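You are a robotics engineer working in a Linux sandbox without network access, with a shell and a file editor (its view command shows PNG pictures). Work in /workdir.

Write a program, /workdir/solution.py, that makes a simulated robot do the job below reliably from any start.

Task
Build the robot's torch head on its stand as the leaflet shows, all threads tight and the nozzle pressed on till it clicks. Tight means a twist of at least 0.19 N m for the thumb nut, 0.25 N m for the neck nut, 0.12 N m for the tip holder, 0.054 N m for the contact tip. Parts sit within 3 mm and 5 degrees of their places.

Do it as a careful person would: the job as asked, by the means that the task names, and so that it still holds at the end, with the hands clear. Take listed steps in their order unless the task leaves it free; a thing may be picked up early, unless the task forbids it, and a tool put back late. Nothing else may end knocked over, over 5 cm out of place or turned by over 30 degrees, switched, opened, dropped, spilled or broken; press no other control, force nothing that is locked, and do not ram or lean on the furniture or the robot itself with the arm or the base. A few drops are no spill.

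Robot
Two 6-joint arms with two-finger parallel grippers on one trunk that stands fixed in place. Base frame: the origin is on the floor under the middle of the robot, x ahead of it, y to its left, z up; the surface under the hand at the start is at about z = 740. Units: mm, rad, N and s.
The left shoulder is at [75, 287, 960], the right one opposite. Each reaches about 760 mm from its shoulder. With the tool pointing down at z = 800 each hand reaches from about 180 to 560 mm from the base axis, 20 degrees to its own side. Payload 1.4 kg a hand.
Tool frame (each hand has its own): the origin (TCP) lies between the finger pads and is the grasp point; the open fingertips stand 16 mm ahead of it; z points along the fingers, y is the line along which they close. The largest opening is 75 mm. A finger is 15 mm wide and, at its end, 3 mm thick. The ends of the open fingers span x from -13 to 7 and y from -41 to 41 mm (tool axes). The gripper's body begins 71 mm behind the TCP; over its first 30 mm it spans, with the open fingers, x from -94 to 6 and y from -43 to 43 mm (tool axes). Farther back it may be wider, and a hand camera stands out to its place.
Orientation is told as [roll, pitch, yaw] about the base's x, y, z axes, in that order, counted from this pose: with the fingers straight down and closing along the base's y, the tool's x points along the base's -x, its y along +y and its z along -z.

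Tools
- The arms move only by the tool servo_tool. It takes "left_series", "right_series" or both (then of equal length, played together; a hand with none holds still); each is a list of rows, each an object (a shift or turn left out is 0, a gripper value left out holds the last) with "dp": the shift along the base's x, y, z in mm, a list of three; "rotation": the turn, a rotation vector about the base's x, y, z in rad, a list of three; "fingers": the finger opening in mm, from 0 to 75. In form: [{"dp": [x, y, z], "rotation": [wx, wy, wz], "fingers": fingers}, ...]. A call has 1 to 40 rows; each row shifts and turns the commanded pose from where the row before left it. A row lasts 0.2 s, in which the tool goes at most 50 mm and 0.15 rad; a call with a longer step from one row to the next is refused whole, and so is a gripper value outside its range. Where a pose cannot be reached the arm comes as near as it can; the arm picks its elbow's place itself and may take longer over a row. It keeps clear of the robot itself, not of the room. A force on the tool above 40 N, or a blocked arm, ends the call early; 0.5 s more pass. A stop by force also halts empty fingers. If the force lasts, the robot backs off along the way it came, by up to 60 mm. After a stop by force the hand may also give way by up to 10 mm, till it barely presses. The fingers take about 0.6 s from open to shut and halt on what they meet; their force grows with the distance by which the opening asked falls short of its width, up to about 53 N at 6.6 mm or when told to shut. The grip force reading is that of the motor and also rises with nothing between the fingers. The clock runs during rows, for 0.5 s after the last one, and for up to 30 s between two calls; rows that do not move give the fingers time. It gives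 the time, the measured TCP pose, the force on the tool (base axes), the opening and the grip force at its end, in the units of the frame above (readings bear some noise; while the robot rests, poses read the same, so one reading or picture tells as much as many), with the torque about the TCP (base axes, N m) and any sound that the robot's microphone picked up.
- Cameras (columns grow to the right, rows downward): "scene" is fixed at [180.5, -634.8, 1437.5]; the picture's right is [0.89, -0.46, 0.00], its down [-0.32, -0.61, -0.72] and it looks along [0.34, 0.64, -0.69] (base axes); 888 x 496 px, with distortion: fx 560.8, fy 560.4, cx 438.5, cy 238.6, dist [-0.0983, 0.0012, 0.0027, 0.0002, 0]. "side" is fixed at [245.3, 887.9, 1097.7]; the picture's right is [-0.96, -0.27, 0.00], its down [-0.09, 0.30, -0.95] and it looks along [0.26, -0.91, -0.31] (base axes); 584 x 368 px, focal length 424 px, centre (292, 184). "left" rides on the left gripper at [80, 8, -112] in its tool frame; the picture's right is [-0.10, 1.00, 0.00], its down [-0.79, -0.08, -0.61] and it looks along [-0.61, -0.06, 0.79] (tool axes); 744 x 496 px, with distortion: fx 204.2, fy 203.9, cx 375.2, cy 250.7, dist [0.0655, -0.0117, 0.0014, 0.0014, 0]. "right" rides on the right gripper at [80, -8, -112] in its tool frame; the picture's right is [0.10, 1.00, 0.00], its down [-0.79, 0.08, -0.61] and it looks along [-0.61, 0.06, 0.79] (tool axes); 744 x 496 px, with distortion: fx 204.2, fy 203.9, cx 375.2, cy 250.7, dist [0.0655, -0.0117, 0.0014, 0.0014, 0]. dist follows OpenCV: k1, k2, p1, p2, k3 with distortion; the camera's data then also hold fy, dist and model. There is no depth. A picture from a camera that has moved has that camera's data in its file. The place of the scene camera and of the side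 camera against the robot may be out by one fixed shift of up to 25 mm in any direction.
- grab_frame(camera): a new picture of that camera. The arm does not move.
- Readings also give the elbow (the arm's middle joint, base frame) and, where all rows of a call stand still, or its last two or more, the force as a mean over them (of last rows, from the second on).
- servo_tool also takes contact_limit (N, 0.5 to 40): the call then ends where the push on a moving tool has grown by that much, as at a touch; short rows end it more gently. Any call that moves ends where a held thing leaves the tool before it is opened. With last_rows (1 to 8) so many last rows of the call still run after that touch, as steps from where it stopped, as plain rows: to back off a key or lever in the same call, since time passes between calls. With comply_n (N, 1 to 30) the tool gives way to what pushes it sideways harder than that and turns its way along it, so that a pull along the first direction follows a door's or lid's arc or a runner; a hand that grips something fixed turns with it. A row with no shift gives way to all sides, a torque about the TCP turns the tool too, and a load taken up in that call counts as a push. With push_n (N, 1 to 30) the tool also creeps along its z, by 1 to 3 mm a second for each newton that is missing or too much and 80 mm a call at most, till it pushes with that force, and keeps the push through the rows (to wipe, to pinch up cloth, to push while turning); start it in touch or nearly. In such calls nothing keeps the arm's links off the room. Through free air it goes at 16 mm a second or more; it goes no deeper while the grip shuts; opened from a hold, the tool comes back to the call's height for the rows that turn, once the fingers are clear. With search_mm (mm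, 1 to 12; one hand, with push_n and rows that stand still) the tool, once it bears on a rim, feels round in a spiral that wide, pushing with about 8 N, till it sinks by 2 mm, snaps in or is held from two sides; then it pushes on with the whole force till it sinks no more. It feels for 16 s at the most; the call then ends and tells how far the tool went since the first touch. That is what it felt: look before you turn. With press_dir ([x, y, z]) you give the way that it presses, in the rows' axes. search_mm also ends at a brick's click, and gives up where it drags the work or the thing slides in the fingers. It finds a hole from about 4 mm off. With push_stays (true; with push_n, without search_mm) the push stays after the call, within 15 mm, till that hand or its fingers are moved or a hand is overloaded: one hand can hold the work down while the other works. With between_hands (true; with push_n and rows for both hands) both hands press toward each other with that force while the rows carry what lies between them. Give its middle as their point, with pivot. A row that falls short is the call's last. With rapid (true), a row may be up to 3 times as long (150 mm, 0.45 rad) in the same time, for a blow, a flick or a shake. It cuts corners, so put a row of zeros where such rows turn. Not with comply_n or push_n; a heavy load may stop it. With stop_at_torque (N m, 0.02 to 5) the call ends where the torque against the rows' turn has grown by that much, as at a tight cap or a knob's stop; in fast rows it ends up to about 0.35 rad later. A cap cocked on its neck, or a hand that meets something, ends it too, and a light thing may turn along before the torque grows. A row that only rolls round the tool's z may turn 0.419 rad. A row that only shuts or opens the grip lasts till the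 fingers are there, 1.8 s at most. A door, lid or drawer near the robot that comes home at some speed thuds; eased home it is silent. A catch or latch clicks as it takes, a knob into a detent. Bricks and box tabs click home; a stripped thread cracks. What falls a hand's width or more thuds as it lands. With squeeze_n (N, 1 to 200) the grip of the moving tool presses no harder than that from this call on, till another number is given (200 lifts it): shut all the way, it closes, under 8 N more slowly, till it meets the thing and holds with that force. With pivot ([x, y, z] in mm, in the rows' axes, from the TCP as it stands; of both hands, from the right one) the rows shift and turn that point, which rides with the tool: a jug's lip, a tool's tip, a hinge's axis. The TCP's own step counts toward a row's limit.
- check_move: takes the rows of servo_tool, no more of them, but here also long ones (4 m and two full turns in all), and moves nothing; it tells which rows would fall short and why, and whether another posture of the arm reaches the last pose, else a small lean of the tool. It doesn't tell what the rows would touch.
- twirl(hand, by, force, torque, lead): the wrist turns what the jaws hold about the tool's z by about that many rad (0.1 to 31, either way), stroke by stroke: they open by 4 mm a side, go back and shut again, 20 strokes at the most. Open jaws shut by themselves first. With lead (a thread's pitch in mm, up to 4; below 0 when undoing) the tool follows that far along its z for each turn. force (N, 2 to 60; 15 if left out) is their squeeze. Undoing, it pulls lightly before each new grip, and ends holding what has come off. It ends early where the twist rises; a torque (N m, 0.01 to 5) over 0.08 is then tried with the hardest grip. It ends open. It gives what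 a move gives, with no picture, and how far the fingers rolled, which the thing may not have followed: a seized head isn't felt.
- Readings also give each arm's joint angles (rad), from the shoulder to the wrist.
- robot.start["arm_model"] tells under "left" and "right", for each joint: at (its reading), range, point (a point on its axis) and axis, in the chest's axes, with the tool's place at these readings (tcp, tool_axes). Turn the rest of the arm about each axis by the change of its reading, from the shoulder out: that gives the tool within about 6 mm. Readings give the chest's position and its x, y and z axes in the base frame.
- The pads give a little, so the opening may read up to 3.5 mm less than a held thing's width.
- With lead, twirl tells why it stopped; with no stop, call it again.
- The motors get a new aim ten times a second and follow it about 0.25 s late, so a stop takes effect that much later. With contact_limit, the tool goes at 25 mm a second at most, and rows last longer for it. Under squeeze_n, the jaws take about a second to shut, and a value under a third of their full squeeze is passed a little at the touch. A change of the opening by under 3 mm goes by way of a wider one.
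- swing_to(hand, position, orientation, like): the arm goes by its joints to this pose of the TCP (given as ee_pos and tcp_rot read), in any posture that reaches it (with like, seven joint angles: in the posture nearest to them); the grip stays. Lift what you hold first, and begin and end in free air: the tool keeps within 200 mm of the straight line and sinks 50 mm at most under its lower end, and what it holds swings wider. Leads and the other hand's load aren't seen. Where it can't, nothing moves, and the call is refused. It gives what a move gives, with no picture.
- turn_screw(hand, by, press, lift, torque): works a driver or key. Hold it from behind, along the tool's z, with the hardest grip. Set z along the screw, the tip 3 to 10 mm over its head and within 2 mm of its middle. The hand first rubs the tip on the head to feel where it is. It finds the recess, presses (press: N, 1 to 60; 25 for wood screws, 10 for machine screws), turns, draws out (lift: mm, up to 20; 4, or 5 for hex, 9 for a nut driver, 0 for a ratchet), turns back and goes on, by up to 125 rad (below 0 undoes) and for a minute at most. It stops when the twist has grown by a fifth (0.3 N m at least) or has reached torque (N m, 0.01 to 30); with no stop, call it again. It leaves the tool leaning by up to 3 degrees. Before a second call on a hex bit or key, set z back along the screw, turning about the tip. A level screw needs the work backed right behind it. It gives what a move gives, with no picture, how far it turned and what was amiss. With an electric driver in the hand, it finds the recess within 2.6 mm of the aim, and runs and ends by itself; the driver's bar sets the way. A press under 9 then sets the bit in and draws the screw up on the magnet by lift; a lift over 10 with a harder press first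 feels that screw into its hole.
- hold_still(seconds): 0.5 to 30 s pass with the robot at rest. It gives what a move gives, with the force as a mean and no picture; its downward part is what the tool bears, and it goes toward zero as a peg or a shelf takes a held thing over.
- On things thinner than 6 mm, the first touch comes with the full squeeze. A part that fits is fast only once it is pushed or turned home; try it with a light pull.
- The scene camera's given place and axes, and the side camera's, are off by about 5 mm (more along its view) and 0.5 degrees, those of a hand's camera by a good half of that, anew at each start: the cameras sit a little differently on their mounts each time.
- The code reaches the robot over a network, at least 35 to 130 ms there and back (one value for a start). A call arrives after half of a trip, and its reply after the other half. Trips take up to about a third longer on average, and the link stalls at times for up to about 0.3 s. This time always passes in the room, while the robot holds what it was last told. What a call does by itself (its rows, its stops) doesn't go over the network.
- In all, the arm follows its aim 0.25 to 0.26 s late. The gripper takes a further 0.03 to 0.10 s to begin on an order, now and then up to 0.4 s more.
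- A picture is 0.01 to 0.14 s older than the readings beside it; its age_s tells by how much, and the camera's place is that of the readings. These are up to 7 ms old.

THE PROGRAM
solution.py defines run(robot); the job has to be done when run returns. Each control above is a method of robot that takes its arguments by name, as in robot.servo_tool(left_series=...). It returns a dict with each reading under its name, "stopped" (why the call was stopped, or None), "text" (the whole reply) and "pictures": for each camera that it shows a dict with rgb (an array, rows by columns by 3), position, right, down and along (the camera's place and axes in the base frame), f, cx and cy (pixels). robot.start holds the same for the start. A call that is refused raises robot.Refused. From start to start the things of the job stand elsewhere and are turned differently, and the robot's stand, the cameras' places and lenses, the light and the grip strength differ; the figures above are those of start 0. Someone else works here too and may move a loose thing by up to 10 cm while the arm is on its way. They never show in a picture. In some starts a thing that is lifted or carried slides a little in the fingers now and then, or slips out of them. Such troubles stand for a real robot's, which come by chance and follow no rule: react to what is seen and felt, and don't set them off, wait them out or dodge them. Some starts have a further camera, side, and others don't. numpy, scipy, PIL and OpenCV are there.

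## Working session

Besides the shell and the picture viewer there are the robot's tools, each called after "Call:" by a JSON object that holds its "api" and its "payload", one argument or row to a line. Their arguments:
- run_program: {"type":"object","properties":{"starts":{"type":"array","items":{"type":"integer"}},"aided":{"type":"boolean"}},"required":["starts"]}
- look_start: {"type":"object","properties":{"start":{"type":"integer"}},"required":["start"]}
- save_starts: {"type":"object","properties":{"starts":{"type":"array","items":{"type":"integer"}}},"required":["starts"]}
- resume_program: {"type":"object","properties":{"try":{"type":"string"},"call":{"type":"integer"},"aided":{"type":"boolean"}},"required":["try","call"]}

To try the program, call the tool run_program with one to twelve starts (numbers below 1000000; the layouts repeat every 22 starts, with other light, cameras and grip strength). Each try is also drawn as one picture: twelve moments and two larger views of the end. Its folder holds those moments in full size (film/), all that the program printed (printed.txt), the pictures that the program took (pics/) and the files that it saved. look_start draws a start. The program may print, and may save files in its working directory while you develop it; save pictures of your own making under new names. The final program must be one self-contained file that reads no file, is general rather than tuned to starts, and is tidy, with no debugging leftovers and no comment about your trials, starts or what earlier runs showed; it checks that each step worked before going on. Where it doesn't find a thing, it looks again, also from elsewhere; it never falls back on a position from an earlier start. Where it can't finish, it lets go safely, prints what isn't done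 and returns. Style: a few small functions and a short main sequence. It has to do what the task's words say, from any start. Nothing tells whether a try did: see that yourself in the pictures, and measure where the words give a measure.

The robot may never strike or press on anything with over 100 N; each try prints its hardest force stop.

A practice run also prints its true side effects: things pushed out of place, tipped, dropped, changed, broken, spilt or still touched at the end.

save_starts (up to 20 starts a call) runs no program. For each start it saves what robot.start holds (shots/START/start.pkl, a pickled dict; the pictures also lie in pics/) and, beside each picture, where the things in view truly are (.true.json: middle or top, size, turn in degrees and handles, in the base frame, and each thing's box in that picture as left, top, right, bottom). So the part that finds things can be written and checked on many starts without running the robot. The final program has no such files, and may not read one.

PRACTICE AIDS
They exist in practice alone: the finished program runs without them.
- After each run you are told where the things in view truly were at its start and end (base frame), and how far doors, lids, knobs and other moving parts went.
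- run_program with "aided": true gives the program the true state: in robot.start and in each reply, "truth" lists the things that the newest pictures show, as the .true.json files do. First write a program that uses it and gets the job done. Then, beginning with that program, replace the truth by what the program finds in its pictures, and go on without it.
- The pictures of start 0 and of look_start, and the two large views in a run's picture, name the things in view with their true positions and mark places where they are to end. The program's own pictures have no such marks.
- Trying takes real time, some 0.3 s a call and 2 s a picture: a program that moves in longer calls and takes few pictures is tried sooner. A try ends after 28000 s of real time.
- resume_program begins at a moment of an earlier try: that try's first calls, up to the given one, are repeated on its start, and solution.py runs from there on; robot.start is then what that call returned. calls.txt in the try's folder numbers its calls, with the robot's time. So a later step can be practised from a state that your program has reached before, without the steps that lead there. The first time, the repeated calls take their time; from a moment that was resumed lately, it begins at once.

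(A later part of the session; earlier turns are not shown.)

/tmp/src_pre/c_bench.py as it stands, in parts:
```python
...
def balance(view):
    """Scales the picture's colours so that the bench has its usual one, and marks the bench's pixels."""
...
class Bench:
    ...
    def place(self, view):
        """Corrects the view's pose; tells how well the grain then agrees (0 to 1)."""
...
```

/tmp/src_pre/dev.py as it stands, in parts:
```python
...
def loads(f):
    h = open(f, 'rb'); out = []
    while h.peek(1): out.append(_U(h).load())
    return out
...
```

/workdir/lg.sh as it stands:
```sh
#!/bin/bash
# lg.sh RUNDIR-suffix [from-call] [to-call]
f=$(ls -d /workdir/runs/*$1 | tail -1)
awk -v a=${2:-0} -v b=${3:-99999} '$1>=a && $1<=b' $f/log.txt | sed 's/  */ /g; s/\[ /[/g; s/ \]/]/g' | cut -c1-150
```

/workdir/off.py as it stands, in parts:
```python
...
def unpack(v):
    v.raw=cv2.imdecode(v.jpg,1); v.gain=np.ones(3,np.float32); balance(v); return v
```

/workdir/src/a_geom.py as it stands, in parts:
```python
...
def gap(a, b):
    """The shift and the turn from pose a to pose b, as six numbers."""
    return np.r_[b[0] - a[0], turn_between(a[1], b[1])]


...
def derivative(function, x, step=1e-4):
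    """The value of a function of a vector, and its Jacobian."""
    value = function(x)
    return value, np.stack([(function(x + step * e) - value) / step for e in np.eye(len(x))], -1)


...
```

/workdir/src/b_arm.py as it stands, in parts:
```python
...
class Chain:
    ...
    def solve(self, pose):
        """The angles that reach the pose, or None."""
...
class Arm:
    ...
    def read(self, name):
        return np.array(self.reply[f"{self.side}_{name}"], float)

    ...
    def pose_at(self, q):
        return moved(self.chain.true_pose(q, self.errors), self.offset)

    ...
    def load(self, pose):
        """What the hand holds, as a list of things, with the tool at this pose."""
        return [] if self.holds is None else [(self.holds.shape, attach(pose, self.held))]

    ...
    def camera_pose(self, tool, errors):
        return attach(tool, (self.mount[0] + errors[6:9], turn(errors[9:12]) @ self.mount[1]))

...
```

Call:
{"api": "run_program", "payload": {
  "starts": [120,121,122,123,124,125,126,127,128,129,130,131]
}}

```text
start 120: the program ran to its end; ended at 3099 s after 1345 calls; force stops 0; side effects: none; picture: runs/051_start120/film.png
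truly, at the start (base frame, mm): insulating plate middle [328.0, 289.0, 745.0], turned 42.0 degrees; torch body middle [345.0, 1.0, 766.0], turned 54.0 degrees; rubber boot middle [582.0, 229.0, 755.0], turned -59.0 degrees; torch neck middle [570.0, -105.0, 808.0], turned -90.0 degrees; wire liner middle [570.0, -165.0, 768.0], turned -90.0 degrees; insulator sleeve middle [297.0, -284.0, 747.0], turned 132.0 degrees; gas diffuser middle [637.0, -259.0, 746.0], turned -12.0 degrees; thumb nut middle [520.0, 413.0, 749.0], turned 98.0 degrees; thumb nut middle [509.0, 271.0, 749.0], turned -59.0 degrees; neck nut middle [497.0, -181.0, 749.0], turned -137.0 degrees; tip holder middle [573.0, 59.0, 758.0], turned -46.0 degrees; contact tip middle [570.0, -220.0, 791.0], turned -90.0 degrees; gas nozzle middle [518.0, -413.0, 777.0], turned 172.0 degrees
truly, at the end (base frame, mm): insulating plate middle [490.0, 49.0, 773.0], turned -90.0 degrees; torch body middle [491.0, 50.0, 804.0], turned 90.0 degrees; rubber boot middle [491.0, 49.0, 801.0], turned -88.0 degrees; torch neck middle [491.0, 49.0, 856.0], turned -88.0 degrees; insulator sleeve middle [491.0, 49.0, 883.0], turned 172.0 degrees; thumb nut middle [490.0, 100.0, 795.0], turned 11.0 degrees; thumb nut middle [490.0, 0.0, 795.0], turned -145.0 degrees; neck nut middle [491.0, 50.0, 829.0], turned -154.0 degrees; tip holder middle [491.0, 49.0, 908.0], turned -27.0 degrees; contact tip middle [491.0, 49.0, 934.0], turned -50.0 degrees; gas nozzle middle [490.0, 49.0, 916.0], turned -132.0 degrees
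neck nut: the neck nut is not where it was
NOT DONE []  1343  3148 state 13 calls 1343 cpu 182 MB 250

start 121: the program ran to its end; ended at 3117 s after 1359 calls; force stops 0; side effects: none; picture: runs/051_start121/film.png
truly, at the start (base frame, mm): insulating plate middle [453.0, 340.0, 745.0], turned -53.0 degrees; torch body middle [608.0, 281.0, 766.0], turned 100.0 degrees; rubber boot middle [514.0, 207.0, 755.0], turned -91.0 degrees; torch neck middle [570.0, -105.0, 808.0], turned -90.0 degrees; wire liner middle [570.0, -165.0, 768.0], turned -90.0 degrees; insulator sleeve middle [451.0, -233.0, 747.0], turned -20.0 degrees; gas diffuser middle [408.0, 130.0, 746.0], turned 158.0 degrees; thumb nut middle [566.0, 453.0, 749.0], turned -15.0 degrees; thumb nut middle [446.0, 225.0, 749.0], turned 147.0 degrees; neck nut middle [334.0, -141.0, 749.0], turned -100.0 degrees; tip holder middle [452.0, -82.0, 758.0], turned 126.0 degrees; contact tip middle [570.0, -220.0, 791.0], turned -90.0 degrees; gas nozzle middle [637.0, -245.0, 777.0], turned 31.0 degrees
truly, at the end (base frame, mm): insulating plate middle [490.0, 49.0, 773.0], turned -90.0 degrees; torch body middle [491.0, 50.0, 804.0], turned 90.0 degrees; rubber boot middle [491.0, 50.0, 801.0], turned -118.0 degrees; torch neck middle [490.0, 51.0, 856.0], turned -90.0 degrees; insulator sleeve middle [491.0, 51.0, 883.0], turned 3.0 degrees; gas diffuser middle [490.0, 51.0, 919.0], turned 148.0 degrees; thumb nut middle [490.0, 100.0, 795.0], turned -102.0 degrees; thumb nut middle [490.0, 0.0, 795.0], turned 47.0 degrees; neck nut middle [491.0, 50.0, 829.0], turned -95.0 degrees; tip holder middle [490.0, 51.0, 908.0], turned 116.0 degrees; contact tip middle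 [490.0, 51.0, 934.0], turned -55.0 degrees; gas nozzle middle [491.0, 51.0, 917.0], turned 71.0 degrees
insulating plate: the insulating plate is not where it was
NOT DONE []  1357  3042 state 13 calls 1357 cpu 184 MB 247

start 122: the program ran to its end; ended at 2987 s after 1237 calls; force stops 0; side effects: none; picture: runs/051_start122/film.png
truly, at the start (base frame, mm): insulating plate middle [470.0, 226.0, 745.0], turned 132.0 degrees; torch body middle [273.0, 275.0, 766.0], turned 122.0 degrees; rubber boot middle [373.0, 370.0, 755.0], turned -173.0 degrees; torch neck middle [570.0, -105.0, 808.0], turned -90.0 degrees; wire liner middle [570.0, -165.0, 768.0], turned -90.0 degrees; insulator sleeve middle [341.0, -231.0, 747.0], turned -126.0 degrees; gas diffuser middle [377.0, 148.0, 746.0], turned -61.0 degrees; thumb nut middle [533.0, 365.0, 749.0], turned -127.0 degrees; thumb nut middle [305.0, 123.0, 749.0], turned 173.0 degrees; neck nut middle [454.0, -97.0, 749.0], turned 172.0 degrees; tip holder middle [566.0, -332.0, 758.0], turned -97.0 degrees; contact tip middle [570.0, -220.0, 791.0], turned -90.0 degrees; gas nozzle middle [410.0, -370.0, 777.0], turned 93.0 degrees
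truly, at the end (base frame, mm): insulating plate middle [490.0, 51.0, 773.0], turned 90.0 degrees; torch body middle [491.0, 51.0, 804.0], turned 90.0 degrees; rubber boot middle [491.0, 50.0, 801.0], turned 139.0 degrees; torch neck middle [491.0, 51.0, 856.0], turned -88.0 degrees; insulator sleeve middle [491.0, 50.0, 883.0], turned -87.0 degrees; gas diffuser middle [490.0, 51.0, 919.0], turned -51.0 degrees; thumb nut middle [490.0, 100.0, 795.0], turned 147.0 degrees; thumb nut middle [490.0, 0.0, 795.0], turned 134.0 degrees; neck nut middle [491.0, 51.0, 829.0], turned 173.0 degrees; tip holder middle [491.0, 51.0, 908.0], turned -62.0 degrees; contact tip middle [491.0, 51.0, 934.0], turned -54.0 degrees; gas nozzle middle [491.0, 51.0, 917.0], turned 149.0 degrees
NOT DONE []  1235  3027 state 13 calls 1235 cpu 158 MB 239

start 123: the program ran to its end; ended at 3044 s after 1318 calls; force stops 0; side effects: none; picture: runs/051_start123/film.png
truly, at the start (base frame, mm): insulating plate middle [526.0, 328.0, 745.0], turned 84.0 degrees; torch body middle [317.0, 423.0, 766.0], turned -114.0 degrees; rubber boot middle [410.0, 278.0, 755.0], turned 37.0 degrees; torch neck middle [570.0, -105.0, 808.0], turned -90.0 degrees; wire liner middle [570.0, -165.0, 768.0], turned -90.0 degrees; insulator sleeve middle [326.0, -257.0, 747.0], turned 90.0 degrees; gas diffuser middle [609.0, -269.0, 746.0], turned 149.0 degrees; thumb nut middle [631.0, 309.0, 749.0], turned -39.0 degrees; thumb nut middle [418.0, 405.0, 749.0], turned -49.0 degrees; neck nut middle [421.0, -89.0, 749.0], turned -78.0 degrees; tip holder middle [377.0, 84.0, 758.0], turned -86.0 degrees; contact tip middle [570.0, -220.0, 791.0], turned -90.0 degrees;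 gas nozzle middle [535.0, -282.0, 777.0], turned -107.0 degrees
truly, at the end (base frame, mm): insulating plate middle [490.0, 49.0, 773.0], turned -90.0 degrees; torch body middle [490.0, 49.0, 804.0], turned 90.0 degrees; rubber boot middle [490.0, 49.0, 801.0], turned 1.0 degrees; torch neck middle [489.0, 49.0, 856.0], turned -89.0 degrees; insulator sleeve middle [490.0, 49.0, 883.0], turned 124.0 degrees; thumb nut middle [490.0, 100.0, 795.0], turned -107.0 degrees; thumb nut middle [490.0, 0.0, 795.0], turned -148.0 degrees; neck nut middle [490.0, 49.0, 829.0], turned -66.0 degrees; tip holder middle [489.0, 49.0, 908.0], turned -106.0 degrees; contact tip middle [489.0, 49.0, 934.0], turned -61.0 degrees; gas nozzle middle [489.0, 49.0, 916.0], turned -92.0 degrees
NOT DONE []  1316  3134 state 13 calls 1316 cpu 166 MB 241

start 124: the program ran to its end; ended at 3318 s after 1366 calls; force stops 0; side effects: none; picture: runs/051_start124/film.png
truly, at the start (base frame, mm): insulating plate middle [658.0, 340.0, 745.0], turned 104.0 degrees; torch body middle [484.0, 278.0, 766.0], turned -164.0 degrees; rubber boot middle [498.0, 472.0, 755.0], turned 24.0 degrees; torch neck middle [570.0, -105.0, 808.0], turned -90.0 degrees; wire liner middle [570.0, -165.0, 768.0], turned -90.0 degrees; insulator sleeve middle [622.0, 48.0, 747.0], turned 92.0 degrees; gas diffuser middle [444.0, -107.0, 746.0], turned -172.0 degrees; thumb nut middle [524.0, 186.0, 749.0], turned 108.0 degrees; thumb nut middle [622.0, 235.0, 749.0], turned -96.0 degrees; neck nut middle [368.0, 99.0, 749.0], turned 143.0 degrees; tip holder middle [388.0, -235.0, 758.0], turned -180.0 degrees; contact tip middle [570.0, -220.0, 791.0], turned -90.0 degrees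; gas nozzle middle [482.0, -373.0, 777.0], turned -110.0 degrees
truly, at the end (base frame, mm): insulating plate middle [490.0, 49.0, 773.0], turned 90.0 degrees; torch body middle [490.0, 49.0, 804.0], turned 90.0 degrees; rubber boot middle [491.0, 49.0, 801.0], turned -29.0 degrees; torch neck middle [491.0, 49.0, 856.0], turned -89.0 degrees; insulator sleeve middle [491.0, 49.0, 883.0], turned 123.0 degrees; gas diffuser middle [490.0, 49.0, 919.0], turned -155.0 degrees; thumb nut middle [490.0, 0.0, 795.0], turned 10.0 degrees; thumb nut middle [490.0, 100.0, 795.0], turned -162.0 degrees; neck nut middle [490.0, 49.0, 829.0], turned 124.0 degrees; tip holder middle [491.0, 49.0, 908.0], turned -165.0 degrees; contact tip middle [491.0, 49.0, 934.0], turned -63.0 degrees; gas nozzle middle [491.0, 49.0, 916.0], turned -60.0 degrees
NOT DONE []  1364  3350 state 13 calls 1364 cpu 196 MB 247

start 125: the program ran to its end; ended at 2896 s after 1270 calls; force stops 0; side effects: none; picture: runs/051_start125/film.png
truly, at the start (base frame, mm): insulating plate middle [488.0, 122.0, 745.0], turned 170.0 degrees; torch body middle [370.0, 371.0, 766.0], turned 20.0 degrees; rubber boot middle [493.0, 290.0, 755.0], turned -162.0 degrees; torch neck middle [570.0, -205.0, 808.0], turned -90.0 degrees; wire liner middle [570.0, -265.0, 768.0], turned -90.0 degrees; insulator sleeve middle [578.0, -76.0, 747.0], turned -116.0 degrees; gas diffuser middle [417.0, -65.0, 746.0], turned -104.0 degrees; thumb nut middle [631.0, 88.0, 749.0], turned 113.0 degrees; thumb nut middle [598.0, 188.0, 749.0], turned -12.0 degrees; neck nut middle [351.0, 109.0, 749.0], turned 74.0 degrees; tip holder middle [438.0, -451.0, 758.0], turned 48.0 degrees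; contact tip middle [570.0, -320.0, 791.0], turned -90.0 degrees; gas nozzle middle [634.0, -157.0, 777.0], turned 1.0 degrees
truly, at the end (base frame, mm): insulating plate middle [490.0, -51.0, 773.0], turned 90.0 degrees; torch body middle [490.0, -51.0, 804.0], turned -91.0 degrees; rubber boot middle [491.0, -51.0, 801.0], turned -165.0 degrees; torch neck middle [490.0, -51.0, 856.0], turned -88.0 degrees; wire liner middle [490.0, -51.0, 886.0], turned -65.0 degrees; insulator sleeve middle [491.0, -50.0, 883.0], turned -153.0 degrees; gas diffuser middle [490.0, -51.0, 919.0], turned -65.0 degrees; thumb nut middle [490.0, 0.0, 795.0], turned 60.0 degrees; thumb nut middle [490.0, -100.0, 795.0], turned -96.0 degrees; neck nut middle [490.0, -51.0, 829.0], turned 32.0 degrees; tip holder middle [490.0, -51.0, 908.0], turned 77.0 degrees; contact tip middle [490.0, -51.0, 934.0], turned -62.0 degrees; gas nozzle middle [489.0, -51.0, 917.0], turned 15.0 degrees
rubber boot: the rubber boot is not where it was
NOT DONE []  1268  3161 state 13 calls 1268 cpu 190 MB 260

start 126: the program ran to its end; ended at 1630 s after 564 calls; force stops 1, the hardest at 40 N; side effects: none; picture: runs/051_start126/film.png
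truly, at the start (base frame, mm): insulating plate middle [429.0, 226.0, 745.0], turned -87.0 degrees; torch body middle [618.0, 66.0, 766.0], turned 141.0 degrees; rubber boot middle [510.0, 433.0, 755.0], turned -27.0 degrees; torch neck middle [570.0, -205.0, 808.0], turned -90.0 degrees; wire liner middle [570.0, -265.0, 768.0], turned -90.0 degrees; insulator sleeve middle [395.0, -155.0, 747.0], turned 56.0 degrees; gas diffuser middle [571.0, -63.0, 746.0], turned 98.0 degrees; thumb nut middle [753.0, 214.0, 749.0], turned -18.0 degrees; thumb nut middle [624.0, 351.0, 749.0], turned 79.0 degrees; neck nut middle [393.0, 42.0, 749.0], turned -117.0 degrees; tip holder middle [408.0, -234.0, 758.0], turned 163.0 degrees; contact tip middle [570.0, -320.0, 791.0], turned -90.0 degrees; gas nozzle middle [317.0, -77.0, 777.0], turned 124.0 degrees
truly, at the end (base frame, mm): insulating plate middle [490.0, -50.0, 773.0], turned -90.0 degrees; torch body middle [491.0, -50.0, 804.0], turned 90.0 degrees; rubber boot middle [510.0, 433.0, 755.0], turned -27.0 degrees; torch neck middle [570.0, -205.0, 808.0], turned -90.0 degrees; wire liner middle [570.0, -265.0, 768.0], turned -90.0 degrees; insulator sleeve middle [395.0, -155.0, 747.0], turned 56.0 degrees; gas diffuser middle [571.0, -63.0, 746.0], turned 98.0 degrees; thumb nut middle [811.0, 305.0, 749.0], turned 64.0 degrees; thumb nut middle [624.0, 351.0, 749.0], turned 79.0 degrees; neck nut middle [393.0, 42.0, 749.0], turned -117.0 degrees; tip holder middle [408.0, -234.0, 758.0], turned 163.0 degrees; contact tip middle [570.0, -320.0, 791.0], turned -90.0 degrees; gas nozzle middle [317.0, -77.0, 777.0], turned 124.0 degrees
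thumb nut: the thumb nut is not where it was
thumb nut: the thumb nut is not where it was
thumb nut: the thumb nut has left the fingers
thumb nut: the thumb nut is out of reach
thumb nut: the thumb nut is out of reach
thumb nut: the thumb nut is out of reach
NOT DONE ['thumb nut', 'thumb nut', 'rubber boot', 'torch neck', 'neck nut', 'wire liner', 'insulator sleeve', 'tip holder', 'gas diffuser', 'contact tip', 'gas nozzle']   562  1704 state 3 calls 562 cpu 599 MB 256

start 127: the program ran to its end; ended at 3040 s after 1305 calls; force stops 0; side effects: none; picture: runs/051_start127/film.png
truly, at the start (base frame, mm): insulating plate middle [629.0, 333.0, 745.0], turned 96.0 degrees; torch body middle [462.0, 560.0, 766.0], turned -104.0 degrees; rubber boot middle [682.0, 502.0, 755.0], turned 158.0 degrees; torch neck middle [570.0, -5.0, 808.0], turned -90.0 degrees; wire liner middle [570.0, -65.0, 768.0], turned -90.0 degrees; insulator sleeve middle [435.0, -98.0, 747.0], turned 168.0 degrees; gas diffuser middle [409.0, 155.0, 746.0], turned -54.0 degrees; thumb nut middle [324.0, 395.0, 749.0], turned 166.0 degrees; thumb nut middle [354.0, 202.0, 749.0], turned 5.0 degrees; neck nut middle [387.0, 99.0, 749.0], turned -127.0 degrees; tip holder middle [626.0, 97.0, 758.0], turned 77.0 degrees; contact tip middle [570.0, -120.0, 791.0], turned -90.0 degrees; gas nozzle middle [423.0, -214.0, 777.0], turned -121.0 degrees
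truly, at the end (base frame, mm): insulating plate middle [490.0, 149.0, 773.0], turned 90.0 degrees; torch body middle [491.0, 149.0, 804.0], turned -90.0 degrees; rubber boot middle [491.0, 149.0, 801.0], turned 94.0 degrees; torch neck middle [491.0, 149.0, 856.0], turned -89.0 degrees; insulator sleeve middle [491.0, 149.0, 883.0], turned -166.0 degrees; gas diffuser middle [490.0, 149.0, 919.0], turned -63.0 degrees; thumb nut middle [490.0, 100.0, 795.0], turned 50.0 degrees; thumb nut middle [490.0, 200.0, 795.0], turned -45.0 degrees; neck nut middle [491.0, 149.0, 829.0], turned -105.0 degrees; tip holder middle [491.0, 149.0, 908.0], turned 99.0 degrees; contact tip middle [491.0, 149.0, 934.0], turned -72.0 degrees; gas nozzle middle [490.0, 150.0, 917.0], turned -81.0 degrees
NOT DONE []  1303  3070 state 13 calls 1303 cpu 187 MB 257

start 128: the program ran to its end; ended at 3085 s after 1352 calls; force stops 0; side effects: none; picture: runs/051_start128/film.png
truly, at the start (base frame, mm): insulating plate middle [369.0, 170.0, 745.0], turned -132.0 degrees; torch body middle [490.0, 444.0, 766.0], turned 102.0 degrees; rubber boot middle [576.0, 177.0, 755.0], turned -37.0 degrees; torch neck middle [570.0, -55.0, 808.0], turned -90.0 degrees; wire liner middle [570.0, -115.0, 768.0], turned -90.0 degrees; insulator sleeve middle [430.0, -72.0, 747.0], turned -25.0 degrees; gas diffuser middle [394.0, -235.0, 746.0], turned 144.0 degrees; thumb nut middle [522.0, 303.0, 749.0], turned -44.0 degrees; thumb nut middle [399.0, 350.0, 749.0], turned 3.0 degrees; neck nut middle [622.0, -293.0, 749.0], turned -37.0 degrees; tip holder middle [444.0, -120.0, 758.0], turned 121.0 degrees; contact tip middle [570.0, -170.0, 791.0], turned -90.0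 degrees; gas nozzle middle [376.0, 24.0, 777.0], turned -14.0 degrees
truly, at the end (base frame, mm): insulating plate middle [490.0, 101.0, 773.0], turned -90.0 degrees; torch body middle [491.0, 100.0, 804.0], turned 90.0 degrees; rubber boot middle [491.0, 100.0, 801.0], turned -84.0 degrees; torch neck middle [490.0, 100.0, 856.0], turned -89.0 degrees; insulator sleeve middle [491.0, 100.0, 883.0], turned -19.0 degrees; thumb nut middle [490.0, 150.0, 795.0], turned -112.0 degrees; thumb nut middle [490.0, 50.0, 795.0], turned -100.0 degrees; neck nut middle [491.0, 100.0, 829.0], turned -16.0 degrees; contact tip middle [490.0, 100.0, 934.0], turned -55.0 degrees; gas nozzle middle [489.0, 100.0, 917.0], turned 8.0 degrees
insulating plate: the insulating plate is not where it was
NOT DONE []  1350  3158 state 13 calls 1350 cpu 193 MB 246

start 129: the program ran to its end; ended at 3337 s after 1357 calls; force stops 0; side effects: none; picture: runs/051_start129/film.png
truly, at the start (base frame, mm): insulating plate middle [662.0, 500.0, 745.0], turned 0.0 degrees; torch body middle [262.0, 385.0, 766.0], turned -91.0 degrees; rubber boot middle [533.0, 256.0, 755.0], turned 141.0 degrees; torch neck middle [570.0, -105.0, 808.0], turned -90.0 degrees; wire liner middle [570.0, -165.0, 768.0], turned -90.0 degrees; insulator sleeve middle [577.0, -302.0, 747.0], turned 25.0 degrees; gas diffuser middle [398.0, 9.0, 746.0], turned -58.0 degrees; thumb nut middle [250.0, 285.0, 749.0], turned 17.0 degrees; thumb nut middle [607.0, 140.0, 749.0], turned 45.0 degrees; neck nut middle [364.0, 139.0, 749.0], turned 111.0 degrees; tip holder middle [516.0, 188.0, 758.0], turned 98.0 degrees; contact tip middle [570.0, -220.0, 791.0], turned -90.0 degrees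; gas nozzle middle [468.0, -197.0, 777.0], turned -80.0 degrees
truly, at the end (base frame, mm): insulating plate middle [490.0, 49.0, 773.0], turned -90.0 degrees; torch body middle [491.0, 49.0, 804.0], turned -90.0 degrees; rubber boot middle [491.0, 49.0, 801.0], turned 114.0 degrees; torch neck middle [490.0, 50.0, 856.0], turned -90.0 degrees; insulator sleeve middle [490.0, 50.0, 883.0], turned 83.0 degrees; gas diffuser middle [490.0, 50.0, 919.0], turned -52.0 degrees; thumb nut middle [490.0, 0.0, 795.0], turned -16.0 degrees; thumb nut middle [490.0, 100.0, 795.0], turned -10.0 degrees; neck nut middle [491.0, 49.0, 829.0], turned 97.0 degrees; tip holder middle [490.0, 50.0, 908.0], turned 46.0 degrees; contact tip middle [490.0, 50.0, 934.0], turned -54.0 degrees; gas nozzle middle [490.0, 49.0, 918.0], turned -60.0 degrees
insulator sleeve: the insulator sleeve is not where it was
NOT DONE []  1355  3293 state 13 calls 1355 cpu 184 MB 251

start 130: the program ran to its end; ended at 2867 s after 1281 calls; force stops 0; side effects: none; picture: runs/051_start130/film.png
truly, at the start (base frame, mm): insulating plate middle [618.0, 204.0, 745.0], turned -91.0 degrees; torch body middle [445.0, 325.0, 766.0], turned -137.0 degrees; rubber boot middle [532.0, 514.0, 755.0], turned 26.0 degrees; torch neck middle [570.0, -5.0, 808.0], turned -90.0 degrees; wire liner middle [570.0, -65.0, 768.0], turned -90.0 degrees; insulator sleeve middle [558.0, 91.0, 747.0], turned 24.0 degrees; gas diffuser middle [419.0, -16.0, 746.0], turned -157.0 degrees; thumb nut middle [713.0, 337.0, 749.0], turned -136.0 degrees; thumb nut middle [467.0, 593.0, 749.0], turned -29.0 degrees; neck nut middle [451.0, -141.0, 749.0], turned -133.0 degrees; tip holder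 middle [396.0, 144.0, 758.0], turned -7.0 degrees; contact tip middle [570.0, -120.0, 791.0], turned -90.0 degrees; gas nozzle middle [383.0, -75.0, 777.0], turned -39.0 degrees
truly, at the end (base frame, mm): insulating plate middle [490.0, 150.0, 773.0], turned -89.0 degrees; torch body middle [490.0, 150.0, 804.0], turned -91.0 degrees; rubber boot middle [491.0, 150.0, 801.0], turned -36.0 degrees; torch neck middle [490.0, 150.0, 856.0], turned -89.0 degrees; insulator sleeve middle [490.0, 151.0, 883.0], turned -21.0 degrees; gas diffuser middle [491.0, 150.0, 919.0], turned -100.0 degrees; thumb nut middle [490.0, 200.0, 795.0], turned 156.0 degrees; thumb nut middle [490.0, 100.0, 795.0], turned -149.0 degrees; neck nut middle [490.0, 150.0, 829.0], turned -115.0 degrees; tip holder middle [490.0, 150.0, 908.0], turned -20.0 degrees; contact tip middle [490.0, 150.0, 934.0], turned -51.0 degrees; gas nozzle middle [490.0, 151.0, 917.0], turned -16.0 degrees
NOT DONE []  1279  2877 state 13 calls 1279 cpu 189 MB 247

start 131: the program ran to its end; ended at 3117 s after 1331 calls; force stops 0; side effects: none; picture: runs/051_start131/film.png
truly, at the start (base frame, mm): insulating plate middle [361.0, 227.0, 745.0], turned 140.0 degrees; torch body middle [599.0, 216.0, 766.0], turned -65.0 degrees; rubber boot middle [434.0, 426.0, 755.0], turned -176.0 degrees; torch neck middle [570.0, -105.0, 808.0], turned -90.0 degrees; wire liner middle [570.0, -165.0, 768.0], turned -90.0 degrees; insulator sleeve middle [470.0, -230.0, 747.0], turned -106.0 degrees; gas diffuser middle [629.0, 65.0, 746.0], turned -88.0 degrees; thumb nut middle [685.0, 345.0, 749.0], turned -41.0 degrees; thumb nut middle [477.0, 206.0, 749.0], turned 155.0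 degrees; neck nut middle [331.0, -204.0, 749.0], turned 16.0 degrees; tip holder middle [526.0, -327.0, 758.0], turned -86.0 degrees; contact tip middle [570.0, -220.0, 791.0], turned -90.0 degrees; gas nozzle middle [456.0, -158.0, 777.0], turned -22.0 degrees
truly, at the end (base frame, mm): insulating plate middle [490.0, 49.0, 773.0], turned 90.0 degrees; torch body middle [490.0, 50.0, 804.0], turned -90.0 degrees; rubber boot middle [491.0, 50.0, 801.0], turned 123.0 degrees; torch neck middle [490.0, 50.0, 856.0], turned -88.0 degrees; insulator sleeve middle [491.0, 50.0, 883.0], turned -83.0 degrees; gas diffuser middle [491.0, 49.0, 919.0], turned -78.0 degrees; thumb nut middle [490.0, 100.0, 795.0], turned -131.0 degrees; thumb nut middle [490.0, 0.0, 795.0], turned 75.0 degrees; neck nut middle [490.0, 50.0, 829.0], turned 22.0 degrees; tip holder middle [490.0, 50.0, 908.0], turned -65.0 degrees; contact tip middle [490.0, 50.0, 934.0], turned -56.0 degrees; gas nozzle middle [490.0, 50.0, 916.0], turned -5.0 degrees
NOT DONE []  1329  3236 state 13 calls 1329 cpu 169 MB 240
```

```bash
cd /workdir; ./lg.sh 051_start126 150 | grep -v "confirm\|sink" | cut -c1-170 | head -90
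```

```text
 151 364 watcher [465.29 -204.66 809.64] worker -1.06
 153 367 #49 gauge 0.64 [0.05 -0.16 -0.73] [0.1 0. -0.3] [(0.64, [-0.8, -0.5, 0.2], 0.62), (0.73, [-0.2, 0.4, 0.2], 0.64)]
 153 367 gauged e [-4.4 8.6 31.9] [1.6 1.9 1.1] cmd [5.9 -5.1 3.8] F [0.3 0.8 -1.] 39.4
 157 374 #51 gauge 0.64 [0.4 0.04 -0.25] [-0. 0.5 -0.1] [(0.64, [-0.7, -0.6, 0.4], 0.61), (0.0,)]
 157 374 gauged e [-1.2 1.9 6.] [1.1 0.9 0.2] cmd [5.9 -6.4 5.7] F [-4.1 2.5 -1.4] 39.4
 161 379 #53 gauge 0.63 [0.1 0.05 0.02] [-0.1 0.1 0.] [(0.63, [-0.6, -0.5, 0.4], 0.64), (0.0,)]
 161 379 gauged e [-0.8 -0.7 3.] [1.2 0.5 -0.] cmd [6.3 -5.4 3.9] F [-2.7 0.4 -0.5] 39.4
 168 388 #55 gauge 0.62 [0.09 0.02 -0.26] [-0. 0.4 -0.] [(0.64, [-0.6, -0.5, 0.5], 0.61), (0.0,)]
 168 388 blocked e [1.9 -3.5 24.1] [0.4 -0.4 -0.2] cmd [-0.2 -0.6 0.] F [3.6 -3.3 1.3] 39.4
 171 393 #57 gauge 0.64 [-0.1 -0.03 0.21] [0. -0.1 -0.] [(0.65, [-0.7, -0.5, 0.3], 0.64), (0.0,)]
 174 398 #59 gauge 0.64 [0.03 0.01 -0.01] [0. -0. -0.] [(0.64, [-0.9, -0.5, 0.2], 0.63), (0.0,)]
 174 398 gauged e [-6.1 4.7 1.4] [1.5 1.4 0.2] cmd [6.4 -6.1 9.1] F [3.5 -3.8 -4.2] 39.4
 176 402 #61 gauge 0.64 [0.02 0. -0.] [0. 0. -0.] [(0.64, [-0.8, -0.5, 0.2], 0.64), (0.0,)]
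 176 402 gauged e [-6.1 4.8 1.4] [1.5 1.4 0.2] cmd [6.4 -6.1 9.1] F [3.5 -3.8 -4.2] 39.4
 200 425 #63 gauge 0.61 [0.19 0.03 -1.92] [0. -0.3 -0.] [(0.54, [-0.8, -0.7, 1.2], 0.61), (0.0,)]
 200 425 blocked e [0.5 -0.1 -0.1] [-0.3 0. -0.1] cmd [-0.2 -0.4 -0.2] F [-0.1 -0.2 0.6] 39.4
 205 444 #65 spot 0.65 [0.53 -0.2 0.96] [0. 0. -0.] [(0.75,)]
 205 444 rests torch body [0.53 -0.2 0.85 0. 0. -0.]
 205 444 state 2 calls 205 cpu 53 MB 240
 205 444 PART thumb nut
 205 444 plan inf
 205 464 nearer inf None
 205 464 drag left 53.27 1.06 20.8
 209 477 #66 spot 0.71 [0.1 0.46 0.] [0. 0. 0.] [(0.77,)]
 212 480 #67 spot 0.41 [-4.02 11.88 0.] [0. 0. 0.] [(0.16,)]
 212 480 TROUBLE the thumb nut is not where it was
 254 554 #68 survey 0 [0. 0. 0.] [0. 0. 0.] [(0.94,), (0.92,)]
 254 582 plan inf
 254 599 nearer inf None
 254 599 drag left 55.3 1.03 20.8
 260 622 #85 spot 0.71 [0.38 0.32 0.] [0. 0. 0.] [(0.78,)]
 261 623 !! stopped in row 9 (left hand): the arm was blocked; the commanded pose is now the measured 
 263 625 #86 spot 0.11 [1.09 -3.39 0.] [0. 0. 0.] [(0.09,)]
 263 625 TROUBLE the thumb nut is not where it was
 307 700 #87 survey 0 [0. 0. 0.] [0. 0. 0.] [(0.95,), (0.92,)]
 307 722 plan inf
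 307 739 nearer inf None
 307 740 drag left 54.51 1.06 20.8
 313 762 #104 spot 0.69 [0.41 -0.47 0.] [0. 0. 0.] [(0.75,)]
 316 764 #105 spot 0.46 [7.1 -4.31 0.] [0. 0. 0.] [(0.18,)]
 318 766 !! stopped in row 4 (left hand): the arm was blocked; the commanded pose is now the measured 
 319 768 !! stopped in row 10 (left hand): the force on the tool passed its limit at 40 N (the reading 
 319 768 pressing [23.6 4.74 15.27] [-5.4 0.8 1.]
 320 771 dragged [-47.96 1.34 -13.57] [1.3 0. -2.5]
 361 856 #106 survey 0 [0. 0. 0.] [0. 0. 0.] [(0.95,), (0.91,)]
 361 875 plan inf
 361 981 nearer inf None
 361 982 drag left 51.7 1.0 20.8
 366 1006 #125 spot 0.61 [0.56 -0.01 0.] [-0. -0. -19.] [(0.78,)]
 369 1008 #126 spot 0.51 [0.28 -0.58 0.] [-0. -0. -10.6] [(0.71,)]
 372 1011 pressing [17.02 -20.74 4.79] [-2.9 -0.4 2.9]
 373 1016 dragged [-24.44 17.52 7.47] [5.4 -0.7 -1.4]
 413 1086 #127 survey 0 [0. 0. 0.] [0. 0. 0.] [(0.95,), (0.91,)]
 413 1116 plan 3.52
 413 1116 take thumb nut left -0.11 0.92 0.92
 419 1132 #144 spot 0.46 [0.62 -1.66 0.] [0. 0. 0.] [(0.7,)]
 422 1134 #145 spot 0.51 [-0.36 0.13 0.] [0. 0. 0.] [(0.59,)]
 425 1135 at grasp [-0.73 -0.37 -0.65]
 426 1136 opening 22.2 54.1
 427 1137 #146 spot 0.51 [-0.01 -1.13 0.] [0. 0. 0.] [(0.67,)]
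 429 1141 !! stopped in row 15 (left hand): the held thing left the tool; the commanded pose is now the ['heard: thud']
 429 1141 TROUBLE the thumb nut has left the fingers
 474 1213 #147 survey 0 [0. 0. 0.] [0. 0. 0.] [(0.95,), (0.91,)]
 474 1232 plan inf
 474 1313 nearer inf None
 474 1314 drag left inf 0.45 20.8
 474 1314 TROUBLE the thumb nut is out of reach
 518 1406 #166 survey 0 [0. 0. 0.] [0. 0. 0.] [(0.95,), (0.91,)]
 518 1424 plan inf
 518 1516 nearer inf None
 518 1517 drag left inf 0.45 20.8
 518 1517 TROUBLE the thumb nut is out of reach
 562 1603 #183 survey 0 [0. 0. 0.] [0. 0. 0.] [(0.94,), (0.91,)]
 562 1628 plan inf
 562 1704 nearer inf None
 562 1704 drag left inf 0.45 20.8
 562 1704 TROUBLE the thumb nut is out of reach
 562 1704 state 3 calls 562 cpu 599 MB 256
```

View /workdir/runs/051_start126/film.png

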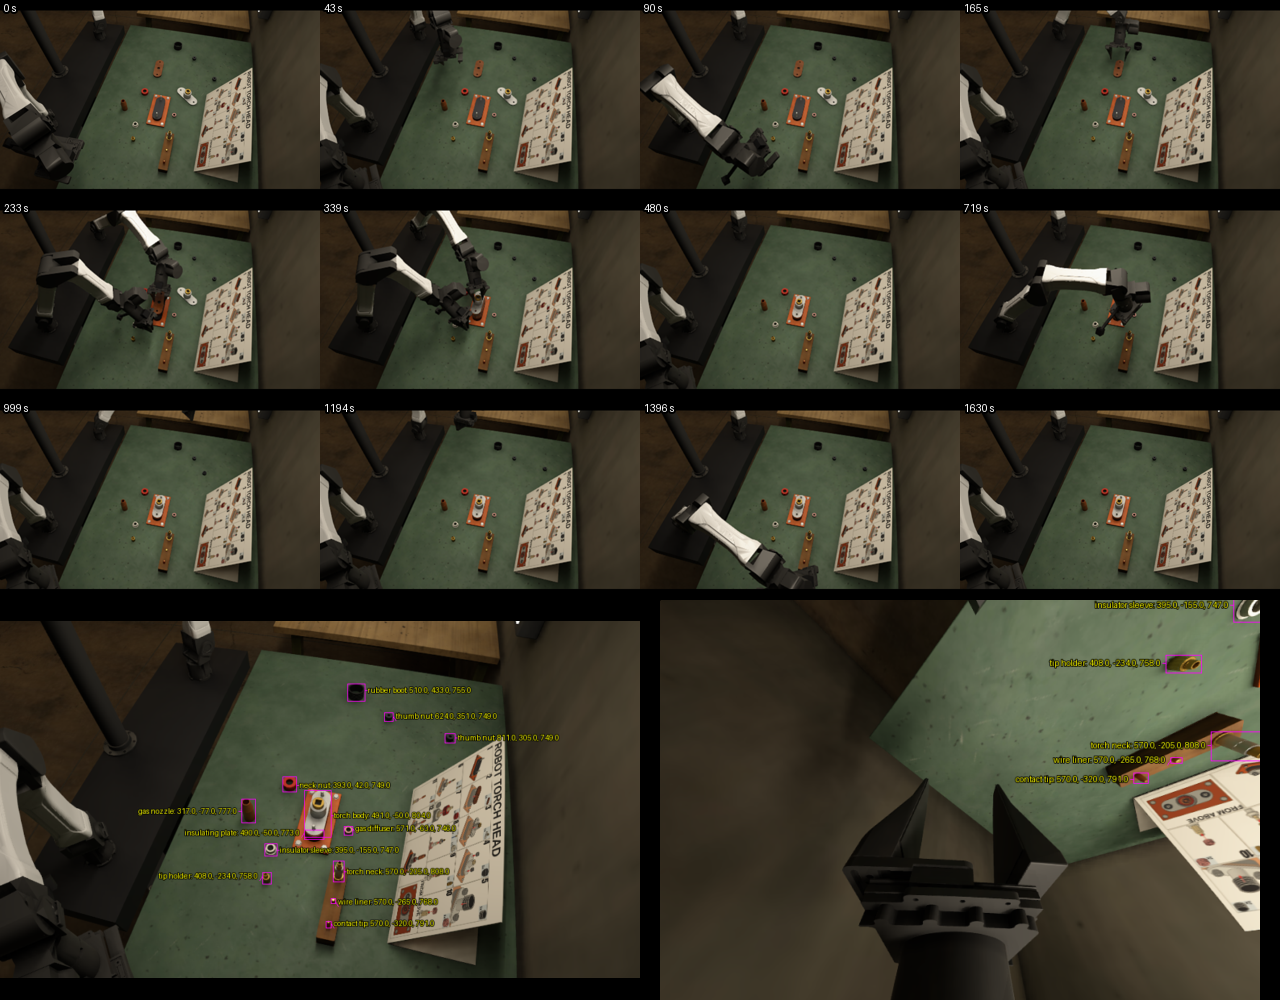

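```bash
cd /workdir && cat show.py | head -40; FULL=1 python3 show.py 051_start126 66 67 85 86 104 105; ./lg.sh 051_start126 | grep confirm | grep "thumb" | cut -c1-140
```

```text
exec(open('off.py').read())
S=loads(glob.glob(f'runs/*{sys.argv[1]}/shots.pkl')[-1]); ims=[]
sel=[i for a in sys.argv[2:] for i in (range(int(a.split('-')[0]),int(a.split('-')[1])+1) if '-' in a else [int(a)])] or range(len(S))
n=len(sel); size=470 if n<=12 else 380 if n<=20 else 270
for i in list(sel)[:49]:
    tag,v,things,within=S[i]; unpack(v)
    im=overlay(v,things,size,pad=10,draw=not os.environ.get('RAW'),within=within) if things and not os.environ.get('FULL') else cv2.resize(255*(v.rgb[::-1,::-1]/255).clip(0,1)**0.6,(size*4//3,size*8//9))
    im=np.ascontiguousarray(im.clip(0,255)).astype(np.uint8); cv2.putText(im,f'{i} {v.side[0]} {tag}',(5,18),0,0.55,(255,255,0),2); ims.append(im)
tile(ims)
 43 139 confirm thumb nut None None None 0.48
 43 139 confirm thumb nut None None None 0.48
 43 169 confirm thumb nut [776.36 186.59 740.] 0.0 0.0 0.71
 43 170 confirm thumb nut [651.75 329.01 740.] 0.0 0.0 0.68
 254 561 confirm thumb nut [651.55 329.04 740.] 0.0 0.0 0.68
 254 582 confirm thumb nut [776.11 186.67 740.] 0.0 0.0 0.69
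 307 704 confirm thumb nut [651.56 329.04 740.] 0.0 0.0 0.68
 307 722 confirm thumb nut [776. 186.7 740.] 0.0 0.0 0.69
 361 859 confirm thumb nut [651.51 329.11 740.] 0.0 0.0 0.68
 361 875 confirm thumb nut [763.2 189.32 751.8] -1.45 1.57 0.61
 413 1092 confirm thumb nut [651.57 329.04 740.] 0.0 0.0 0.68
 413 1116 confirm thumb nut [716. 225.35 740.] 0.0 0.0 0.58
 474 1217 confirm thumb nut [651.52 329.1 740.] 0.0 0.0 0.68
 474 1232 confirm thumb nut [567.83 395.96 746.61] -2.31 1.08 0.64
 518 1409 confirm thumb nut [651.59 329.04 740.] 0.0 0.0 0.68
 518 1424 confirm thumb nut [562.05 398.63 746.61] -2.17 1.08 0.63
 562 1607 confirm thumb nut [651.56 329.02 740.] 0.0 0.0 0.68
 562 1628 confirm thumb nut [560.07 395.91 746.61] -1.92 1.08 0.59
```

View /workdir/v/a.png

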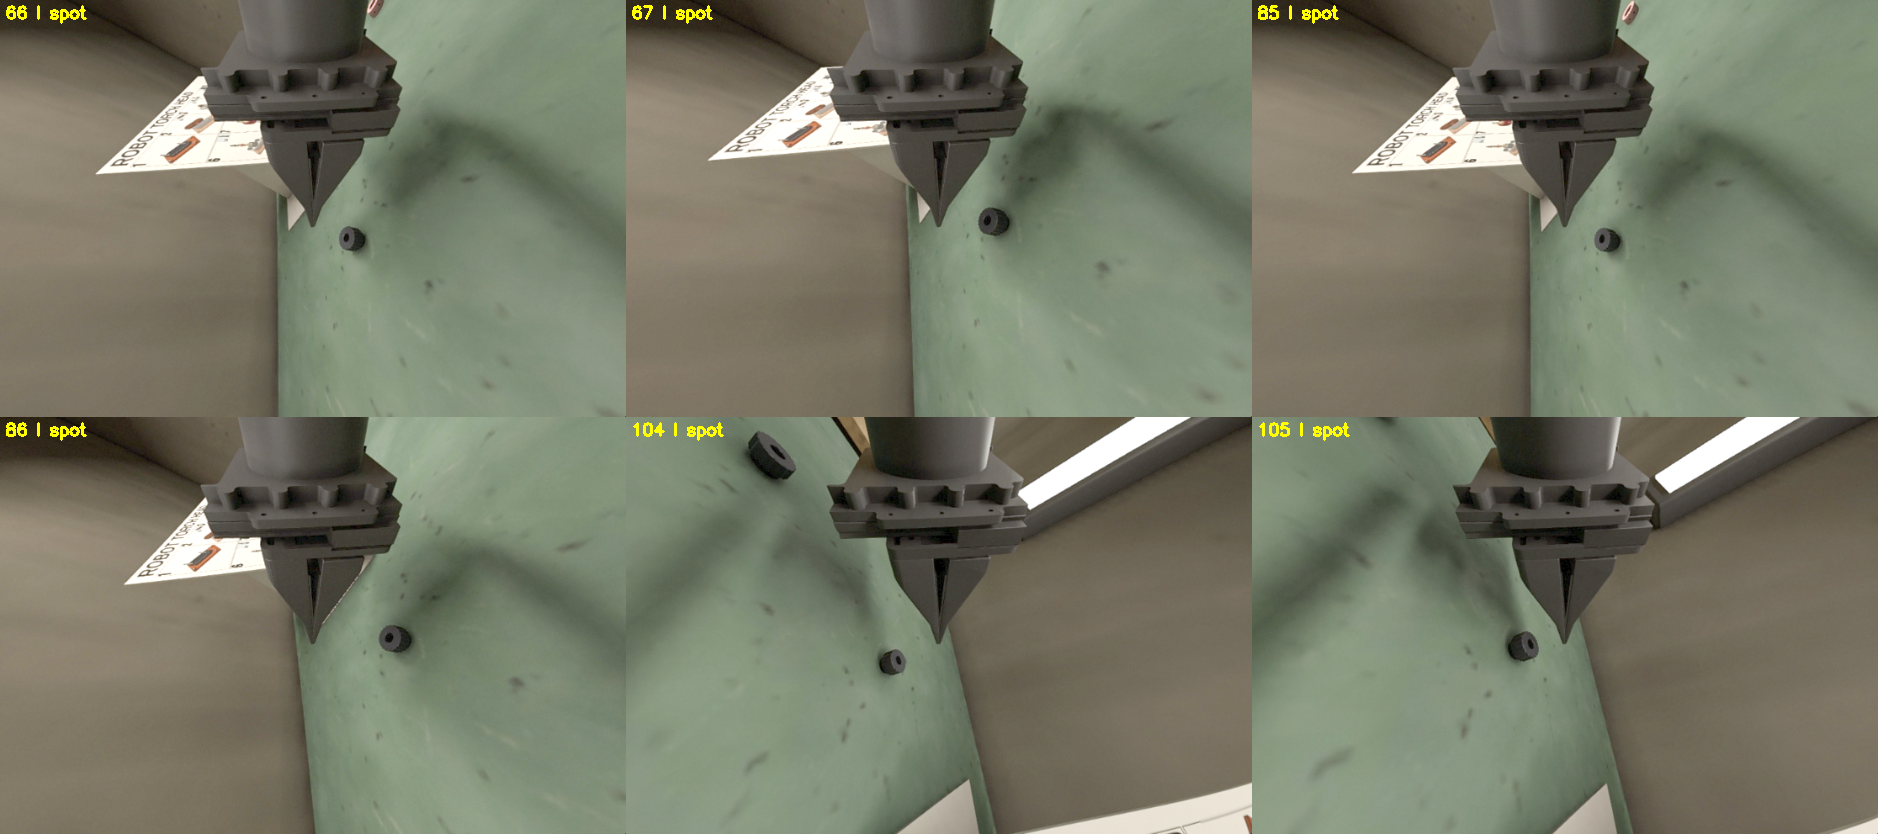

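```bash
cd /workdir && cat off.py | head -40; cat > t56.py <<'EOF'
exec(open('off.py').read())
run=sys.argv[1]
C=load(sorted(glob.glob(f'runs/{run}/st_*.pkl'))[0])['cell']; S=loads(f'runs/{run}/shots.pkl')
for i in map(int,sys.argv[2:]):
    tag,v,things,within=S[i]; unpack(v); balance(v); a=C.arms[v.side!='left']; a.offset=np.zeros(6)
    pred=a.camera_pose(a.pose_at(v.q),a.errors); best=(0,None)
    rng=np.random.default_rng(0)
    for k in range(40):
        dq=rng.normal(size=6)*np.radians([.2,.5,.5,2,1.5,1])*(k>0)
        v.pose=a.camera_pose(a.pose_at(v.q+dq),a.errors)
        for _ in range(2): ag=C.bench.place(v)
        if ag>best[0]: best=(ag,v.pose)
        if ag>0.6: break
    ag,p=best
    for _ in range(4): v.pose=p; ag=C.bench.place(v); p=v.pose
    e,J=derivative(lambda q:gap(pred,a.camera_pose(a.pose_at(q),a.errors)),v.q)
    W=np.r_[1,1,1,300,300,300.]; g=gap(pred,p)
    dq=np.linalg.solve((J.T*W**2)@J+np.eye(6)*400,J.T@(W**2*g))
    print(i,'q',np.degrees(v.q).round(1),'ag',round(ag,2),k,'gap',g[:3].round(1),np.degrees(g[3:]).round(1),'dq',np.degrees(dq).round(2))
EOF
python3 t56.py 051_start126 66 67 85 86 104 105 125 126
```

```text
import glob
for f in sorted(glob.glob('/workdir/src/[a-y]_*.py'))+['/workdir/src/dev.py']: exec(compile(open(f).read(),f,'exec'))
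class Fake:
    def __init__(s,log): s.start=log[0][2]
    def grab_frame(s,camera): return s.cur
def views_of(run,arms=None):
    log=pickle.load(open(f'/workdir/runs/{run}/log.pkl','rb')); fk=Fake(log)
    if arms is None: arms=[Arm(fk,s) for s in('left','right')]
    for a in arms: a.robot=fk
    V=[]
    for n,k,r in log[1:]:
        if n=='grab_frame':
            if k['camera'] in('left','right'): fk.cur=r; V.append(arms[k['camera']=='right'].look())
        elif 'left_ee_pos' in r:
            for a in arms: a.note(r)
    return arms,V
def tile(ims,f='/workdir/v/a.png',w=1900):
    ims=[np.clip(i if i.ndim==3 else np.dstack([i]*3),0,255).astype(np.uint8) for i in ims]
    rows=[[]]
    for i in ims:
        if rows[-1] and sum(j.shape[1] for j in rows[-1])+i.shape[1]>w: rows.append([])
        rows[-1].append(i)
    R=[np.hstack([np.pad(i,((0,max(j.shape[0] for j in r)-i.shape[0]),(0,0),(0,0))) for i in r]) for r in rows]
    cv2.imwrite(f,np.vstack([np.pad(r,((0,0),(0,max(j.shape[1] for j in R)-r.shape[1]),(0,0))) for r in R])[...,::-1])
def grid(v,o,e1,e2,r1,r2,S=8,gam=0.6,step=5):
    u,w=np.meshgrid(np.arange(r1[0],r1[1],1/S),np.arange(r2[1],r2[0],-1/S))
    m=v.project(np.array(o,float)+u[...,None]*np.array(e1)+w[...,None]*np.array(e2)).astype(np.float32)
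    im=cv2.remap((255*(v.rgb/255).clip(0,1)**gam).astype(np.uint8),m[...,0],m[...,1],cv2.INTER_LANCZOS4)
    for a in range(int(np.ceil(r1[0]/step))*step,int(r1[1]),step):
        for b in range(int(np.ceil(r2[0]/step))*step,int(r2[1]),step):
            big=a%(2*step)==0 and b%(2*step)==0
            cv2.circle(im,(int((a-r1[0])*S),int((r2[1]-b)*S)),1,(0,255,255) if big else (255,0,255),-1)
            if a==int(np.ceil(r1[0]/step))*step and b%(2*step)==0: cv2.putText(im,str(b),(0,int((r2[1]-b)*S)),0,0.4,(255,255,255),1)
            if b==int(np.ceil(r2[0]/step))*step and a%(2*step)==0: cv2.putText(im,str(a),(int((a-r1[0])*S)-8,im.shape[0]-3),0,0.35,(255,255,255),1)
    return im
def side(v,xy,r1,r2,**k):
    d=np.r_[xy,0]-v.pose[0]; e=np.array([d[1],-d[0],0])/np.hypot(d[0],d[1]); return grid(v,np.r_[xy,0],e,UP,r1,r2,**k)
def top(v,o,r,**k): return grid(v,o,[0,-1.,0],[1.,0,0],(-r[0],r[0]),(-r[1],r[1]),**k)
import json
def truth(s):
66 q [-11.7  71.3  47.    6.4   3.5 -86. ] ag 0.73 0 gap [-3.3  1.2  1.4] [-0.3 -0.3  0.1] dq [ 0.04 -1.09  1.95 -1.17 -0.04  0.25]
67 q [-11.3  89.   15.6  20.1   3.2 -86.8] ag 0.67 24 gap [-10.2   1.   13.4] [-0.8 -2.2 -0.1] dq [-0.15 -7.83 14.03 -8.29  0.26  0.45]
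85 q [-11.4  70.4  46.5   8.9   2.9 -86. ] ag 0.75 0 gap [-3.  -1.   1.5] [-0.3 -0.3 -0.1] dq [-0.15 -1.03  1.8  -1.08 -0.05  0.23]
86 q [-11.1  90.7  11.6  25.3   3.1 -86.7] ag 0.14 39 gap [ 13.2 -10.8  12.8] [-2.1 -2.9 -4.8] dq [-0.31 -0.77 -0.61 -2.05 -4.54 -1.22]
104 q [-2.1 70.5 47.5  6.7 -4.5 88.5] ag 0.75 0 gap [-3.7 -1.6  0.6] [-0.  -0.3 -0.2] dq [-0.18 -0.91  1.88 -1.22 -0.01 -0.  ]
105 q [-2.3 87.6 18.3 18.3 -4.4 88.9] ag 0.67 5 gap [-13.9   0.7   0.8] [-0.  -0.1  0.2] dq [-0.01 -7.05 14.56 -7.45 -0.18 -0.03]
125 q [-11.9  64.3  57.3   5.9   3.1 -86.2] ag 0.73 0 gap [-3.1  0.2  1.8] [-0.4 -0.3 -0. ] dq [-0.04 -1.02  1.65 -1.   -0.17  0.27]
126 q [ -6.7  74.5  41.7  13.2 -16.6 -99.5] ag 0.65 0 gap [-3.8 -2.1  2.2] [-0.2 -0.2 -0.1] dq [-0.24 -1.39  2.45 -1.31 -0.01  0.23]
```

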